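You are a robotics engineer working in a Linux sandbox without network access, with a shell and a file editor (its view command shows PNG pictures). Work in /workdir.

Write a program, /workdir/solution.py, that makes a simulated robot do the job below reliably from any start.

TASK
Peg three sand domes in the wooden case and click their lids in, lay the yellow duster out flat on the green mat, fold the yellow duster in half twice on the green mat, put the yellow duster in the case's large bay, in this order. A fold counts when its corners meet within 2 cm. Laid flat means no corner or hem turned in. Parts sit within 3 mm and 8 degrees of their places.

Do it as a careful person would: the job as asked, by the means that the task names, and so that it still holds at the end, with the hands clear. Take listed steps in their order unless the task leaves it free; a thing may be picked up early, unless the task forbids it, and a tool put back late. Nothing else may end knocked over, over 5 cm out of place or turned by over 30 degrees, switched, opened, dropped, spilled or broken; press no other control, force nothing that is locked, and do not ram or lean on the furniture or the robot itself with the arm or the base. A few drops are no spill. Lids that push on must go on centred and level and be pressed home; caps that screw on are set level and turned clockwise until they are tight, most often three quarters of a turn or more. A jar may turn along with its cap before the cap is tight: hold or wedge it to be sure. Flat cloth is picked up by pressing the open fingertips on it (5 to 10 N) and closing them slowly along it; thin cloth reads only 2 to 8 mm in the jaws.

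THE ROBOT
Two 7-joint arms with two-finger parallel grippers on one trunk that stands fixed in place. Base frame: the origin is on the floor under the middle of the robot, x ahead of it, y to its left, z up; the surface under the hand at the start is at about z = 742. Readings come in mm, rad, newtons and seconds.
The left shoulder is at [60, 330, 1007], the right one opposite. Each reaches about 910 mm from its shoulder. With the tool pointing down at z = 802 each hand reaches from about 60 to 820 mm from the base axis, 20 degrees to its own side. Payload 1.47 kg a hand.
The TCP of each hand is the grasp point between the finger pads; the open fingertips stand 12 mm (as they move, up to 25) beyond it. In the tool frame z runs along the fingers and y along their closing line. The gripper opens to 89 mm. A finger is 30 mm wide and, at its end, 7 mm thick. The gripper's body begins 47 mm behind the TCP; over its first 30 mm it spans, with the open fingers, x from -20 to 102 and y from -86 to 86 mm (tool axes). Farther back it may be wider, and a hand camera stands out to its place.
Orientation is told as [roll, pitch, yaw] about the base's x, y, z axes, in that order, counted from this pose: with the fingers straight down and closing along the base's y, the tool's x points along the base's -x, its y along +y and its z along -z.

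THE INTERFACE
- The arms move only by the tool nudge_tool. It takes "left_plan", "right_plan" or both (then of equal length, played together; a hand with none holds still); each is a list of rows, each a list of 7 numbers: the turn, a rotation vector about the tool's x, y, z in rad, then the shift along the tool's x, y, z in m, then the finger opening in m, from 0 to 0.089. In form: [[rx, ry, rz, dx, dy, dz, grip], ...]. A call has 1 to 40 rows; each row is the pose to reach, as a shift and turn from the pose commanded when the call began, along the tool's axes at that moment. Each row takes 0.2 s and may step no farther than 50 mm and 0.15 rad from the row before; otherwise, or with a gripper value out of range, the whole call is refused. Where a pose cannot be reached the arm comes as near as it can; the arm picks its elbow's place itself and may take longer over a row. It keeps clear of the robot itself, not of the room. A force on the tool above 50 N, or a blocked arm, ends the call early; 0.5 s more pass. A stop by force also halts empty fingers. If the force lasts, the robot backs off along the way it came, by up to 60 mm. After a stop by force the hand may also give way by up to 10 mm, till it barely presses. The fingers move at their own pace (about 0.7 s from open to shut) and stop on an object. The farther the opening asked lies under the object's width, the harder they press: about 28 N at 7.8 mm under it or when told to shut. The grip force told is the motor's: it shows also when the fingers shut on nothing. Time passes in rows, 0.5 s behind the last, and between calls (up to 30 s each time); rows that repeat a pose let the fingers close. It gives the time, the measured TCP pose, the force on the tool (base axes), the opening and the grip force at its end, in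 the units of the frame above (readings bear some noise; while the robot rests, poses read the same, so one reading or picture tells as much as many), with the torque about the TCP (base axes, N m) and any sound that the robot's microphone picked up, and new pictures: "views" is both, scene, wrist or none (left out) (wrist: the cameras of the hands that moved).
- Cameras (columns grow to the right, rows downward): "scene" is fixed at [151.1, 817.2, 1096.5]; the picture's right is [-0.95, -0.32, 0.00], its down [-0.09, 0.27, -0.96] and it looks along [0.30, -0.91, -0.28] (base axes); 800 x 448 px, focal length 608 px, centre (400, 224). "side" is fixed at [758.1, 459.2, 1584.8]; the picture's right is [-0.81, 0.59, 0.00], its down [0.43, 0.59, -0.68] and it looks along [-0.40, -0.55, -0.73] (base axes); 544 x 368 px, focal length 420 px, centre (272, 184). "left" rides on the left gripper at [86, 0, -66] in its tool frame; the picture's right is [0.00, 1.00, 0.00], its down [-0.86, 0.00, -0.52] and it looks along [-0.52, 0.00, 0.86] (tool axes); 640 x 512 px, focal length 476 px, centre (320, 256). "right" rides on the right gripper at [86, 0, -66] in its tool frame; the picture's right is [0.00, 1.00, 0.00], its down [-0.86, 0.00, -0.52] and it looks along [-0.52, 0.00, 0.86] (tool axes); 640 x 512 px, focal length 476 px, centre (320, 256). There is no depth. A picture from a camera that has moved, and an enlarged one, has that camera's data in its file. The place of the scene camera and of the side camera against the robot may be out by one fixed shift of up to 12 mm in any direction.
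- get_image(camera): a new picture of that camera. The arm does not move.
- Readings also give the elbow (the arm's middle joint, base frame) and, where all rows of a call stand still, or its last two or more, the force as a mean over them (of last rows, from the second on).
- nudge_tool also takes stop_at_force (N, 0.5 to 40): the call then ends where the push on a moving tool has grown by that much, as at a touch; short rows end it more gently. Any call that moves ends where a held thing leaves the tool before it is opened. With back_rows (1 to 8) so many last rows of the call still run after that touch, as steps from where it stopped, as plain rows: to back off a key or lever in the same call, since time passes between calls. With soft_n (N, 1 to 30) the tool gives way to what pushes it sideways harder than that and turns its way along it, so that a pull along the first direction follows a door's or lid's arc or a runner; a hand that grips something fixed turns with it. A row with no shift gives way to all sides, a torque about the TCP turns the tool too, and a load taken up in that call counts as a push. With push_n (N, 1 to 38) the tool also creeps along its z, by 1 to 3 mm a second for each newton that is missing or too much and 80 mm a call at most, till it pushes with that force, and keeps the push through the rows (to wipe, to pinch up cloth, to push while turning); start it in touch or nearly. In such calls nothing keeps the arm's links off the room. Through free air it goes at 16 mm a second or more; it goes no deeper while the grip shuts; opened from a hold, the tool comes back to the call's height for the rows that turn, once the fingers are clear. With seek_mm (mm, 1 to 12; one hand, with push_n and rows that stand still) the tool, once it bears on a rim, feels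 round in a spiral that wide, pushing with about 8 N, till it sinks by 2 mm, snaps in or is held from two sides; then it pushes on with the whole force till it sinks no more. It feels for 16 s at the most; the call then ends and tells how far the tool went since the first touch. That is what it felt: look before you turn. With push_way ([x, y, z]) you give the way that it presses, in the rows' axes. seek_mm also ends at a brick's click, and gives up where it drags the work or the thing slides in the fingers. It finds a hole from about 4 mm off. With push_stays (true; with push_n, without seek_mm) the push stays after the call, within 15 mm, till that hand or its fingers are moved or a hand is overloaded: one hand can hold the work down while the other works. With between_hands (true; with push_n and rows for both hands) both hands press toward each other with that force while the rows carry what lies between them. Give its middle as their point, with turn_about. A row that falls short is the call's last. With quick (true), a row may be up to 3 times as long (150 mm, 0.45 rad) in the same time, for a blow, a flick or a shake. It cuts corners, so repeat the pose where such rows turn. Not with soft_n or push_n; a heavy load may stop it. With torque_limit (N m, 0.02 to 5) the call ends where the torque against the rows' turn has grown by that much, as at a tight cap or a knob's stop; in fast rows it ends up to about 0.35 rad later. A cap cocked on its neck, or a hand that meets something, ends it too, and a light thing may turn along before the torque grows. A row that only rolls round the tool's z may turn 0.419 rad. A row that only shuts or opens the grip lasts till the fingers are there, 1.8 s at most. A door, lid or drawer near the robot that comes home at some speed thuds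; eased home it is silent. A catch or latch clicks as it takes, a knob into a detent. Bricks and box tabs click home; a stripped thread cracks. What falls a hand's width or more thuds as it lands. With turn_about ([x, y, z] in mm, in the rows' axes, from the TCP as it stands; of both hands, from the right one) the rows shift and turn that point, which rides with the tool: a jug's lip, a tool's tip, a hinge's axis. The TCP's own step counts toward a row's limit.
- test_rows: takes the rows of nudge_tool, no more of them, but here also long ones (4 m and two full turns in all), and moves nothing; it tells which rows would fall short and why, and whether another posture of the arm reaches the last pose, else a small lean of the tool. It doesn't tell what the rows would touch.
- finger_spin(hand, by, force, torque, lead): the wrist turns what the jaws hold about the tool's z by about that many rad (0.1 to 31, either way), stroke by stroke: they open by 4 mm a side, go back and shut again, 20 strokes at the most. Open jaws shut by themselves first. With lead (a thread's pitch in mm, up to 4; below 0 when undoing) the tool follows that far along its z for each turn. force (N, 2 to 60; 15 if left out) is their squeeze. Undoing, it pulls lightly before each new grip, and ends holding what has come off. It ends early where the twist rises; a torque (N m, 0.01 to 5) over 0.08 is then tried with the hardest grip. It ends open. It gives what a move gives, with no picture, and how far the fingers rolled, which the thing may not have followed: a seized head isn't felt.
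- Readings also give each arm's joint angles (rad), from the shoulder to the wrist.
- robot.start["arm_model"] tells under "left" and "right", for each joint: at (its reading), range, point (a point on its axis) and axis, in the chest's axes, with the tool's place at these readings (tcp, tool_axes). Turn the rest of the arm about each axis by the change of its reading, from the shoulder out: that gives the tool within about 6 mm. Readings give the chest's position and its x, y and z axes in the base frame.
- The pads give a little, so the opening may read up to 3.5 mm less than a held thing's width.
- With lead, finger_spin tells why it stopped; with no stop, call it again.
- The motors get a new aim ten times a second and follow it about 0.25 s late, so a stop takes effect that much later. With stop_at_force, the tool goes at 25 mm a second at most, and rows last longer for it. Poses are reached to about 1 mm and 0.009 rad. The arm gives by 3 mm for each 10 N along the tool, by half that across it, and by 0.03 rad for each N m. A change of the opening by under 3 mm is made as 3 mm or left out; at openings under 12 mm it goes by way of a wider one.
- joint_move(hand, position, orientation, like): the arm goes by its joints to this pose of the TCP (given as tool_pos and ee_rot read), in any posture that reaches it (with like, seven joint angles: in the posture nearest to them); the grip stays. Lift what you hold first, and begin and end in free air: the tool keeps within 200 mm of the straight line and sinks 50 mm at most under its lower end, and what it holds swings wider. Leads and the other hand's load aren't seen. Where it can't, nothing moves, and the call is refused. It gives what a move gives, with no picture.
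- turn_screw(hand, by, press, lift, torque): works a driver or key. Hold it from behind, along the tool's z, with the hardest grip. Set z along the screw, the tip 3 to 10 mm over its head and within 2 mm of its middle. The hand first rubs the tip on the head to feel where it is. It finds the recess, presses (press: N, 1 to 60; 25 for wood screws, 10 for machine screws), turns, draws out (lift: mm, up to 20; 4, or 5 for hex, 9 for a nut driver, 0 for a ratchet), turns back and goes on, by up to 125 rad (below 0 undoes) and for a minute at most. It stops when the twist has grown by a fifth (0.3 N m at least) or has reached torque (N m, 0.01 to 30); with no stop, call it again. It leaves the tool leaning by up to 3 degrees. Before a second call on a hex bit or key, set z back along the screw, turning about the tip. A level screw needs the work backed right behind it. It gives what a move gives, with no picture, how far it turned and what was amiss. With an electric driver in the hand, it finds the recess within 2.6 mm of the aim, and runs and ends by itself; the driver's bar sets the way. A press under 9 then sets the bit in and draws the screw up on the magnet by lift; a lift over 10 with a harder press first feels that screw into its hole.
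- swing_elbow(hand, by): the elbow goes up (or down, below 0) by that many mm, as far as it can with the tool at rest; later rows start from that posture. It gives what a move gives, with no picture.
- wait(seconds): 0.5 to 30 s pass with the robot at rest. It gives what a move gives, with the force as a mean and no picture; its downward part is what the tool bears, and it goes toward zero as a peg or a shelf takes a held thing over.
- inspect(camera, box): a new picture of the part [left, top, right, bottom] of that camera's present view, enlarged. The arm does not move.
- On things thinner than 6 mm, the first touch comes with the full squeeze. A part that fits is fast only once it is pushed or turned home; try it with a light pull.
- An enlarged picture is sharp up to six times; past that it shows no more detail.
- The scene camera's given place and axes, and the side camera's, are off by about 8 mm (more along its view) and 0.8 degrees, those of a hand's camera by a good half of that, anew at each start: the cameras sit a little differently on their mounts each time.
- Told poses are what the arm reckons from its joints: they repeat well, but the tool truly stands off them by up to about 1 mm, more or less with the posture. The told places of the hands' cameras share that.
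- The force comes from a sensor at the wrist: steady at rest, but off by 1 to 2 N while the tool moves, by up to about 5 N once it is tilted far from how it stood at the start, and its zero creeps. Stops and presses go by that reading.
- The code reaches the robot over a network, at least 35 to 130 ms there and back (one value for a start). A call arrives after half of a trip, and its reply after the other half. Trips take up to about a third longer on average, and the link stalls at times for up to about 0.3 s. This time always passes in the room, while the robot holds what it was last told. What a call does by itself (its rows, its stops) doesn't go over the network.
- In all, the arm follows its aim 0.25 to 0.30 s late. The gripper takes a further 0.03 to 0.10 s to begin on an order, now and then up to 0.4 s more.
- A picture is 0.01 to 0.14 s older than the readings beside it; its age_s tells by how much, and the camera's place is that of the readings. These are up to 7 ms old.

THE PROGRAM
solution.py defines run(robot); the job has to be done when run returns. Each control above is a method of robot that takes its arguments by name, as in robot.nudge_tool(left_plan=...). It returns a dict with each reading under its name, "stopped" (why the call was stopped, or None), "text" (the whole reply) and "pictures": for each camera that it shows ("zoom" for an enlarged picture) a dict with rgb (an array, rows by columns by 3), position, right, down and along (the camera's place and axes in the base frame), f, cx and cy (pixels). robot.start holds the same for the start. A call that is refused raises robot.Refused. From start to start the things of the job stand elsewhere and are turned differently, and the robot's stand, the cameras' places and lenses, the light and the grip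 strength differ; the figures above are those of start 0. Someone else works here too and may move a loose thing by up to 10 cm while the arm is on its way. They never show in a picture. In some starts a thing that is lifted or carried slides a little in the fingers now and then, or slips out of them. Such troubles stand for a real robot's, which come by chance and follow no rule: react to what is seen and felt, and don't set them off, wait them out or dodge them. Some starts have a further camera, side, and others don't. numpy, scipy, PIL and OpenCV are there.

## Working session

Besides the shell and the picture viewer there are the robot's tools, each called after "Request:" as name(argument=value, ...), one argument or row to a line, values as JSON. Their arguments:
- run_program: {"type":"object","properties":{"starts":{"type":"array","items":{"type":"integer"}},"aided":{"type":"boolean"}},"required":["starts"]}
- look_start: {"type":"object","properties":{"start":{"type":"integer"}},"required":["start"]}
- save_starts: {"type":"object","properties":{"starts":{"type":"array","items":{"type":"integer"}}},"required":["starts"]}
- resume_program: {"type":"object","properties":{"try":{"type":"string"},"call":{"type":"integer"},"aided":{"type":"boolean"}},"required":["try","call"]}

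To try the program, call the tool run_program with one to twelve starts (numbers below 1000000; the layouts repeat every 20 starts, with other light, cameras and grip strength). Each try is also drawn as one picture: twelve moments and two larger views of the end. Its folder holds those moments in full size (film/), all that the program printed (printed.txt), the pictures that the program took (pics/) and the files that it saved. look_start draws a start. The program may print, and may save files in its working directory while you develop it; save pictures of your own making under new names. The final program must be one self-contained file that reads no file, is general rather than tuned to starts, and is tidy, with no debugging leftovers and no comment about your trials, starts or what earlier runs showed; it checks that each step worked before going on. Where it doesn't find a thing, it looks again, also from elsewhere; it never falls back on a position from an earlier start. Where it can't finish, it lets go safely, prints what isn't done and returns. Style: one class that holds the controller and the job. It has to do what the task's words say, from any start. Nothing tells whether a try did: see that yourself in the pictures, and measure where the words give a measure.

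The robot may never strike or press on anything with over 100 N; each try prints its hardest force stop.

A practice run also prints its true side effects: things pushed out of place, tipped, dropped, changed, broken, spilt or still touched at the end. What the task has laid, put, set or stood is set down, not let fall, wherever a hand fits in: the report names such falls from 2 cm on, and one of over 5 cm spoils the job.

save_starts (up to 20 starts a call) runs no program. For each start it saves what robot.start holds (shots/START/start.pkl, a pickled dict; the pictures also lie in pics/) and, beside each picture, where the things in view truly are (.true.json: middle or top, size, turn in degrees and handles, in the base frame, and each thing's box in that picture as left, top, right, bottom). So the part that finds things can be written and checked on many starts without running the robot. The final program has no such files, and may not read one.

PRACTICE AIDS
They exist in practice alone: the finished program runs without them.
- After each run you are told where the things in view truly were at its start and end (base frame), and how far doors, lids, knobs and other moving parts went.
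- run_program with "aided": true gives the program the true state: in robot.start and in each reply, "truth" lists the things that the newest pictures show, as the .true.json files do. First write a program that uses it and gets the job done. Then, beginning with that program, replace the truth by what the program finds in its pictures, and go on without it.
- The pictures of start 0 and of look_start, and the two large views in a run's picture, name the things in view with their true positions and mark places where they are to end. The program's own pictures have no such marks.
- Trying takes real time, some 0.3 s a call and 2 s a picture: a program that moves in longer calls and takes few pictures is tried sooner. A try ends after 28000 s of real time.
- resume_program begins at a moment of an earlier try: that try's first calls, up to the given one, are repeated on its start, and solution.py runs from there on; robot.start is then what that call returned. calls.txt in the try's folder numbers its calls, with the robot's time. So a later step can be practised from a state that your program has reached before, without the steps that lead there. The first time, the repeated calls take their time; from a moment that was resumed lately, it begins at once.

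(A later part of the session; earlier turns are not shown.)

```bash
cd /workdir; cat src/c_vision.py src/z_debug.py src/x_full.py; cat tools/build.sh tools/seq.py
```

```text
    # ------------------------------------------------------------------ pictures

    def picture(self, hand, name=None, box=None):
        """A picture of a hand's camera, or an enlarged part of it, with the camera's true place."""
        if box is None:
            reply = self.robot.get_image(camera=hand)
            self.truth = reply.get('truth', self.truth)  #dbg
            told = reply['pictures'][hand]
        else:
            told = self.robot.inspect(camera=hand, box=box)['pictures']['zoom']
        pic = {k: np.array(told[k], float) for k in ('position', 'right', 'down', 'along', 'f')}
        pic.update(rgb=np.asarray(told['rgb']), cx=told['cx'] - 0.5, cy=told['cy'] - 0.5, hand=hand)
        if box is None:
            self.lenses[hand] = pic['f'], pic['cx'], pic['cy'], *pic['rgb'].shape[1::-1]
        pic = self.mounted(pic, self.mounts[hand])
        if name: self.keep(pic, name + '_' + hand)  #dbg
        return pic

    def zoom(self, hand, aim, half, name=None):
        """An enlarged picture of all that lies within half of aim."""
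        f, cx, cy, width, height = self.lenses[hand]
        x, y, z = (aim - self.read(hand, 'tool_pos')) @ self.tool_axes(hand) - CAMERA
        down, along = -x * np.cos(CAMERA_TILT) - z * np.sin(CAMERA_TILT), z * np.cos(CAMERA_TILT) - x * np.sin(CAMERA_TILT)
        size = np.minimum(np.array([1.25, 1]) * half * f / along, [width / 2, height / 2])
        middle = np.clip([cx + f * y / along, cy + f * down / along], size, [width, height] - size)
        return self.picture(hand, name, [int(v) for v in (*(middle - size), *(middle + size))])

    @staticmethod
    def mounted(pic, error):
        """The picture with its camera shifted (mm) and turned (mrad) along the camera's own axes."""
        axes = np.stack([pic['right'], pic['down'], pic['along']], 1)
        right, down, along = (axes @ Rotation.from_rotvec(error[3:] / 1000).as_matrix()).T
        return dict(pic, position=pic['position'] + axes @ error[:3], right=right, down=down, along=along)

    @staticmethod
    def tints(pic, blur=1.0):
        """How much redder and bluer than the mat each pixel is, and its log brightness against the mat's."""
        log = np.log(cv2.GaussianBlur(pic['rgb'].astype(np.float32), (0, 0), blur) + 3)
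        red, blue = log[..., 0] - log[..., 1], log[..., 2] - log[..., 1]
        lit = log[..., 1] > np.log(35)
        mat = lit & (red < np.percentile(red[lit], 4) + 0.12)
        return red - np.median(red[mat]), blue - np.median(blue[mat]), log[..., 1] - np.median(log[..., 1][mat])

    def duster_mask(self, pic):
        red, blue, _ = self.tints(pic)
        yellow = ((blue < -0.33) & (red > 0.25) & (red < 0.62 - 0.08 * blue)).astype(np.uint8)
        count, labels = cv2.connectedComponents(cv2.morphologyEx(yellow, cv2.MORPH_OPEN, np.ones((6, 6), np.uint8)))
        deep = np.bincount(labels[(blue < -0.65) & (labels > 0)], minlength=count)
        if deep.max() < 300:
            return None
        mask = (labels == deep.argmax()).astype(np.uint8)
        rim = yellow | ((blue < -0.08) & (red > 0.42) & (red < 0.6))
        for _ in range(7):
            mask = cv2.dilate(mask, np.ones((3, 3), np.uint8)) & rim
        return cv2.morphologyEx(mask, cv2.MORPH_CLOSE, np.ones((3, 3), np.uint8))

    def duster_shape(self, pic, z=TABLE + 2):
        """The duster's outline seen from above, in steps of 2 mm anticlockwise, with its tips."""
        mask = self.duster_mask(pic)
        if mask is None:
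            return None
        pixels = max(cv2.findContours(mask, cv2.RETR_EXTERNAL, cv2.CHAIN_APPROX_NONE)[0], key=cv2.contourArea)[:, 0]
        points = on_plane(pic, pixels, z)[:, :2]
        points = sum(np.roll(points, k, 0) for k in (-1, 0, 1)) / 3
        area = cv2.contourArea(points.astype(np.float32), True)
        ring = np.r_[points, points[:1]][::1 if area > 0 else -1]
        run = np.r_[0, np.cumsum(norm(np.diff(ring, axis=0)))]
        line = np.stack([np.interp(np.arange(0, run[-1] - 1, 2.0), run, ring[:, k]) for k in (0, 1)], 1)
        cut = ~self.in_view(pic, pixels)
        return SimpleNamespace(line=line, area=abs(area), centre=line.mean(0), tips=self.tips(line),
                               cut=points[cut].mean(0) if cut.sum() > 3 else None)

    @staticmethod
    def in_view(pic, pixels):
        """Which pixels of a hand camera lie clear of the picture's border and of the open fingers."""
        height, width = pic['rgb'].shape[:2]
        u, v = pixels[..., 0], pixels[..., 1]
        x, y = abs(u - pic['cx']) / pic['f'], (v - pic['cy']) / pic['f']
        return (u > 1) & (v > 1) & (u < width - 2) & (v < height - 2) & ~((y > 0.225) & (x > np.maximum(0.46 - 0.35 * (y - 0.225), 0.39)))

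    @staticmethod
    def tips(line):
        """The outline's sharp bends, each with its two straight edges and how well it passes for a real corner."""
        count = len(line)
        before, after = np.roll(line, 14, 0) - line, np.roll(line, -14, 0) - line
        angles = np.arctan2(cross(after, before), (before * after).sum(1)) % (2 * np.pi)
        least = np.min([np.roll(angles, k) for k in range(-8, 9)], 0)
        found = []
        for i in np.flatnonzero((angles < 2.4) & (angles <= least)):
            edges = []
            for way in (1, -1):
                points = line[(i + way * np.arange(3, min(170, count // 2))) % count]
                n = 8
                while n < len(points) and abs(cross(points[:n] - points[0], unit(points[n] - points[0]))).max() < 2.5 + 0.02 * n:
                    n += 1
                near = points[:max(8, min(n - 4, 35))]
                along = np.linalg.svd(near - near.mean(0))[2][0]
                edges.append(SimpleNamespace(through=near.mean(0), length=2.0 * n + 4, points=points,
                                             along=along * np.sign(along @ (near[-1] - near[0]))))
            a, b = edges
            angle = np.arctan2(cross(a.along, b.along), a.along @ b.along) % (2 * np.pi)
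            corner = line[i]
            if abs(angle - np.pi / 2) < 0.7:
                corner = a.through + a.along * cross(b.through - a.through, b.along) / cross(a.along, b.along)
            blunt = norm(line - corner).min()
            real = (np.exp(-((angle - np.pi / 2) / 0.22) ** 2 - (max(blunt - 3, 0) / 4) ** 2)
                    * min(1, min(a.length, b.length) / 60))
            found.append(SimpleNamespace(index=i, point=line[i], corner=corner, angle=angles[i], edges=edges, real=real,
                                         blunt=blunt, inward=unit(unit(before[i]) + unit(after[i]))))
        return found

    def square_of(self, shape):
        """The four-sided figure that the outline follows: its corners, and how far the outline leaves it."""
        corners = cv2.boxPoints(cv2.minAreaRect(shape.line.astype(np.float32))).astype(float)
        corners = corners[::1 if cross(corners[1] - corners[0], corners[2] - corners[1]) > 0 else -1]
        for _ in range(2):
            along = unit(np.roll(corners, -1, 0) - corners)
            inside = cross(along, shape.line[:, None] - corners)
            sides = []
            for k in range(4):
                points = shape.line[abs(inside).argmin(1) == k]
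                if len(points) < 20:
                    return None
                x = cv2.fitLine(points.astype(np.float32), cv2.DIST_HUBER, 0, 0.01, 0.01)[:, 0].astype(float)
                sides.append((x[2:], x[:2]))
            if any(abs(cross(sides[k - 1][1], sides[k][1])) < 0.5 for k in range(4)):
                return None
            corners = np.array([p + u * cross(q - p, v) / cross(u, v) for (p, u), (q, v) in zip(sides, np.roll(sides, 1, 0))])
        inside = cross(unit(np.roll(corners, -1, 0) - corners), shape.line[:, None] - corners)
        return SimpleNamespace(corners=corners, centre=corners.mean(0), sides=norm(np.roll(corners, -1, 0) - corners),
                               wavy=abs(inside).min(1).max(), blunt=norm(shape.line[:, None] - corners).min(0),
                               skew=abs(norm(corners[0] - corners[2]) - norm(corners[1] - corners[3])))

    def log(self, *a):
        print('%6.1f' % self.reply['t'], *a, flush=True)
    def notes(self):
        return [l[:100] for l in self.reply['text'].split('\n') if not l.startswith(('hardest', 'left_', 'right_', 'chest', 't:', 'truth', 'stops so', 'hardest', 'left joints', 'right joints', 'stopped in'))]
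    def say(self, tag, hands):
        self.log(tag, ' | '.join('%s %s o%s F%s w%s ff%s' % (h[0], self.read(h, 'tool_pos').tolist(), np.round(self.attitude[h], 2).tolist(), self.read(h, 'wrist_force').tolist(), self.read(h, 'width'), self.read(h, 'finger_force')) for h in hands), *self.notes())
    def watch(self):
        r = self.reply
        with open('track.txt', 'a') as f:
            f.write(json.dumps({k: (np.asarray(v).tolist() if k != 'text' else [l for l in v.split('\n') if not l.startswith(('left_', 'right_', 'chest', 't:', 'truth'))]) for k, v in r.items() if k not in ('pictures', 'truth')}) + '\n')
        if r['stopped'] and 'as much as was asked' not in r['stopped']: self.log('STOPPED', r['stopped'], self.notes())
    def keep(self, pic, name):
        self.shots += 1
        name = 'p%02d_%s' % (self.shots, name)
        Image.fromarray(np.asarray(pic['rgb'])).save(name + '.png')
        d = {k: np.asarray(v).tolist() for k, v in pic.items() if k not in ('rgb', 'soft')}; d['truth'] = self.truth; d['t'] = self.reply['t']
        if name.endswith('_right'): self.log('PIC', name)
        json.dump(d, open(name + '.json', 'w'))
    def thing(self, name):
        found = [t for t in self.truth or [] if t['name'] == name]
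        return found[0] if found else None
    def cloth_truth(self):
        d = self.thing('yellow duster')
        if d:
            c = np.array(d['own_corners'])
            self.log('  TRUE corners', np.round(c).astype(int).tolist(), 'open', d['lies_open'], 'top', d['top_z'], 'dist', [int(norm(c[i] - c[j])) for i, j in ((0, 1), (1, 2), (2, 3), (3, 0), (0, 2), (1, 3))])


    def tell(self, tag, part):
        near = [t for t in self.truth or [] if t['name'].endswith(part.solid.kind)]
        t = min(near, key=lambda t: norm(t['centre'] - part.centre)) if near else None
        self.log(tag, part.solid.kind, np.round(part.centre, 1), 'tilt %.1f az %.2f match %.2f score %.0f' % (np.degrees(part.tilt), bearing(part.axis), part.match, part.score), 'true %s %s' % (t['centre'], t['tilt']) if t and tag[:3] in ('top', 'bot') else '')

    def show(self, name):
        shape = self.find_duster(name); q = self.square_of(shape)
        self.log('SHAPE', name, 'area', round(shape.area), q and ('sides', np.round(q.sides).tolist(), 'wavy', round(q.wavy), 'blunt', np.round(q.blunt).tolist(), 'skew', round(q.skew)))
        return q

    def gaps(self, tag, way):
        d = self.thing('yellow duster')
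        if d:
            c = np.array(d['own_corners']); c = np.c_[c[:, :2] @ -way, c[:, :2] @ perp(-way), c[:, 2] - TABLE]
            c[:, :2] -= c[:, :2].mean(0)
            self.log('GAPS', tag, np.round(c).astype(int).tolist(), 'max %.0f' % norm(c[:, None] - c).max())

    def cloth_test(self):
        square = self.flatten()
        if square is None: return self.log('NOT FLAT')
        self.log('FLAT'); self.side = square.sides.mean()
        lay = self.first_fold(square)
        strip = self.show('fold1'); self.gaps('fold1', lay.drag)
        self.mode['film'] = True
        lay = self.second_fold(strip)
        quarter = self.show('fold2'); self.gaps('fold2', lay.drag)
        self.zoom('right', at(quarter.centre, TABLE), 110, 'zoom2')
        self.stow(quarter, lay.drag)
        self.travel({'left': (*self.view_pose('left', at(self.case[:2] + [37, 0], TABLE), 400, -1.5 * np.pi), 89), 'right': self.rest_pose('right')}, 860)
        self.picture('left', 'bay'); self.gaps('bay', np.array([-1, 0]))

    def test(self):
        D = [[467,-279],[547,-329],[512,-210],[509,-168],[535,-333],[568,-235],[587,-358],[572,-232],[593,-212],[525,-189],[649,-226],[601,-155],[449,-225],[544,-340],[510,-151],[564,-160],[577,-243],[635,-268],[659,-152],[475,-291]]
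        k = int(norm(np.array(D) - self.thing('yellow duster')['centre'][:2]).argmin())
        self.mode = dict(parts=12, film=False, rounds=11, b1=4, b2=3, inset=24, stow=40, out=4, cant=0.08, anchored=True)
        self.mode.update({0: dict(stow=30), 3: dict(stow=30), 5: dict(anchored=False), 6: dict(stow=30, anchored=False), 14: dict(stow=22, out=2), 15: dict(stow=22, out=2)}.get(k, {}))
        self.log('LAYOUT', k, self.mode)
        self.survey()
        if k in (2, 13, 17):
            self.log('domes', self.fit_parts(DOME, self.pegged, self.peg_dome))
            if all(self.pegged): self.log('lids', self.fit_parts(LID, self.lidded, self.click_lid))
        else:
            self.look_over()
            self.cloth_test()
        self.travel({h: self.rest_pose(h) for h in HANDS}, 860)


def run(robot):
    import traceback, io, contextlib
    job = Job(robot)
    with open('log.txt', 'w') as f, contextlib.redirect_stdout(f):
        try:
            job.test()
        except Exception:
            print(traceback.format_exc())
    print('real %.0f' % (time.time() - job.t0), job.pegged, job.lidded)
#!/bin/bash
# build.sh experiment-file
cd /workdir/src; cat a_head.py a_solid.py b_job.py b_motion.py c_vision.py c_fit.py $(ls d_*.py 2>/dev/null) e_cloth.py z_debug.py $1 > ../solution.py; python3 -c "import ast;ast.parse(open('/workdir/solution.py').read())"
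import sys,glob,json,re; sys.path[:0]=['/workdir','/workdir/tools']
from solution import *; from util import load; from montage import montage
def ortho(pic,centre,S,size):
    n=int(size*S); k=(np.arange(n)-n/2)/S
    g=np.stack(np.meshgrid(centre[1]-k, centre[0]-k),-1)
    P=np.dstack([g[...,1],g[...,0],np.full(g.shape[:2],744.)]); uv=project(pic,P).astype(np.float32)
    to=lambda p:(int(n/2+S*(centre[1]-p[1])),int(n/2+S*(centre[0]-p[0])))
    return cv2.remap(pic['rgb'],uv[...,0],uv[...,1],cv2.INTER_LINEAR),to
def rounds(d):
    L=[json.loads(l) for l in open(d+'/track.txt')]; out=[]
    for f in sorted(glob.glob(d+'/p*_right.png')):
        j=json.load(open(f[:-3]+'json')); out.append(dict(f=f,t=j.get('t'),truth=[x for x in j.get('truth') or [] if x['name']=='yellow duster'],pin=[],tag=''))
    k=-1
    for l in open(d+'/log.txt'):
        w=l.split()
        if len(w)<2: continue
        if w[1]=='PIC' or (out[0]['t'] is None and w[1] in('ROUND','look')): k+=1
        if w[1]=='ROUND': out[k]['tag']=w[3]
        if w[1]=='DO': out[k]['tag']+='>'+' '.join(w[2:])[:18]
        if w[1] in('press','shut') and k>=0:
            for m in re.finditer(r'([lr]) (\[[^\]]*\]) o(\[[^\]]*\]) F(\[[^\]]*\]) w([0-9.]+) ff([0-9.]+)',l):
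                if w[1]=='press': out[k]['pin'].append(dict(h=m[1],p=np.array(eval(m[2])),o=np.array(eval(m[3])),g=float(m[5]),w=0))
                else: [q for q in out[k]['pin'] if q['h']==m[1]][-1]['w']=float(m[5])
    return out
def draw(r,px,size=480):
    pic=load(r['f']); m=Job.duster_mask(Job.__new__(Job),pic)
    if m is None: c=on_plane(pic,np.array([320,256.]),744)
    else:
        q=on_plane(pic,np.argwhere(m)[::20,::-1],744); c=(q.min(0)+q.max(0))/2
    im,to=ortho(pic,c,px/size,size)
    for t in r['truth']:
        for i,p in enumerate(t['own_corners']):
            cv2.circle(im,to(p),2,(0,0,255),-1); cv2.putText(im,'ABCD'[i],(to(p)[0]+3,to(p)[1]-3),0,0.45,(255,255,255),1)
    for e in r['pin']:
        R=axes_of(e['o']); tip=e['p']+R@FINGERTIP
        for s in(1,-1): cv2.line(im,*[to(tip+R[:,0]*a+R[:,1]*s*(e['g']/2+3)) for a in(15,-15)],(255,0,0),2)
        cv2.putText(im,'%.1f'%e['w'],(to(tip)[0]-10,to(tip)[1]+28),0,0.4,(255,120,120),1)
    return Image.fromarray(im)
if __name__=='__main__':
  n=int(sys.argv[1]); ims=[];labs=[]
  for d in sys.argv[2:]:
    d,_,sl=d.partition(':'); R=rounds(d)
    if sl: R=R[slice(*[int(x) if x else None for x in sl.split(':')])]
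    for i in range(-(-len(R)//n)*n):
        if i<len(R):
            r=R[i]; ims.append(draw(r,min(1900//n,480))); labs.append('%s %s %s %s'%(d.split('start')[1],r['f'].split('/')[-1][:3],r['tag'],[t['lies_open'] for t in r['truth']]))
        else: ims.append(Image.new('RGB',ims[-1].size)); labs.append('')
  montage(ims,'/workdir/tmp/a.png',n,ims[0].size[0],labs)
```

```bash
cd /workdir; python3 tools/seq.py 6 runs/020_start20 runs/020_start21 runs/020_start23; cp tmp/a.png tmp/b.png; python3 tools/seq.py 6 runs/020_start25 runs/020_start26 runs/020_start30; cp tmp/a.png tmp/c.png;  python3 tools/seq.py 6 runs/020_start34 runs/020_start35 runs/020_start38; for s in 20 25 26 38; do tail -12 runs/020_start$s/log.txt | cut -c1-200; done
```

```text
    lay = self.second_fold(strip)
  File "solution.py", line 1590, in second_fold
    self.lay_by_two(plan)
    ~~~~~~~~~~~~~~~^^^^^^
  File "solution.py", line 1394, in lay_by_two
    if self.mode['film']: self.picture('scene', 'hang'); self.cloth_truth()  #dbg
                          ~~~~~~~~~~~~^^^^^^^^^^^^^^^^^
  File "solution.py", line 400, in picture
    pic = self.mounted(pic, self.mounts[hand])
                            ~~~~~~~~~~~^^^^^^
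KeyError: 'scene'

    job.test()
    ~~~~~~~~^^
  File "solution.py", line 1681, in test
    self.travel({h: self.rest_pose(h) for h in HANDS}, 860)
    ~~~~~~~~~~~^^^^^^^^^^^^^^^^^^^^^^^^^^^^^^^^^^^^^^^^^^^^
  File "solution.py", line 353, in travel
    self.play(ways, quick=True, hold=1)
    ~~~~~~~~~^^^^^^^^^^^^^^^^^^^^^^^^^^
  File "solution.py", line 307, in play
    raise Trouble(self.reply['stopped'])
<run_path>.Trouble: stopped in row 2 (right hand): the arm was blocked (forearm on something outside); the commanded pose is now the measured one

 272.1   TRUE corners [[645, -492, 743], [351, -478, 743], [330, -152, 744], [643, -160, 749]] open 0.96 top 759.0 dist [294, 326, 313, 332, 463, 431]
 272.1 ROUND after 12 area 101310 ('sides', [301.0, 332.0, 313.0, 330.0], 'wavy', 10, 'blunt', [10.0, 3.0, 2.0, 2.0], 'skew', 22)
 278.4 press l [623.7, -171.1, 771.3] o[-3.14, 0.35, -0.0] F[0.0, -0.3, 2.9] w0.0 ff22.4 | r [630.4, -476.2, 766.5] o[-3.14, -0.0, -0.0] F[-0.3, 0.3, 3.3] w0.0 ff22.2
 280.4 pulled l [679.5, -163.8, 773.3] o[-3.14, 0.65, 0.0] F[0.8, 0.0, -0.4] w0.0 ff23.0 | r [696.3, -481.2, 766.0] o[-3.13, 0.0, 0.0] F[-1.4, 0.5, 4.1] w0.0 ff22.3
 281.6 DO pull
 284.3 PIC p20_top_right
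 284.3   TRUE corners [[709, -496, 743], [410, -481, 743], [391, -159, 744], [705, -160, 748]] open 0.97 top 758.0 dist [299, 322, 314, 336, 463, 435]
 284.3 ROUND after 18 area 101152 ('sides', [326.0, 307.0, 337.0, 311.0], 'wavy', 18, 'blunt', [1.0, 9.0, 4.0, 16.0], 'skew', 19)
 289.9 press l [405.3, -171.9, 768.0] o[-3.11, 0.0, -0.0] F[-0.4, 0.5, 3.8] w0.0 ff20.3 | r [420.4, -466.3, 768.1] o[-3.11, 0.0, -0.0] F[0.4, 0.1, 1.5] w0.0 ff23.1
 291.9 pulled l [340.5, -161.2, 767.8] o[-3.11, 0.0, -0.01] F[1.1, -1.7, 4.5] w0.0 ff20.8 | r [356.6, -482.5, 768.0] o[-3.1, 0.0, 0.0] F[0.6, 2.3, 3.3] w0.0 ff22.9
 293.1 DO pull
 293.1 NOT FLAT
    lay = self.second_fold(strip)
  File "solution.py", line 1590, in second_fold
    self.lay_by_two(plan)
    ~~~~~~~~~~~~~~~^^^^^^
  File "solution.py", line 1394, in lay_by_two
    if self.mode['film']: self.picture('scene', 'hang'); self.cloth_truth()  #dbg
                          ~~~~~~~~~~~~^^^^^^^^^^^^^^^^^
  File "solution.py", line 400, in picture
    pic = self.mounted(pic, self.mounts[hand])
                            ~~~~~~~~~~~^^^^^^
KeyError: 'scene'
```

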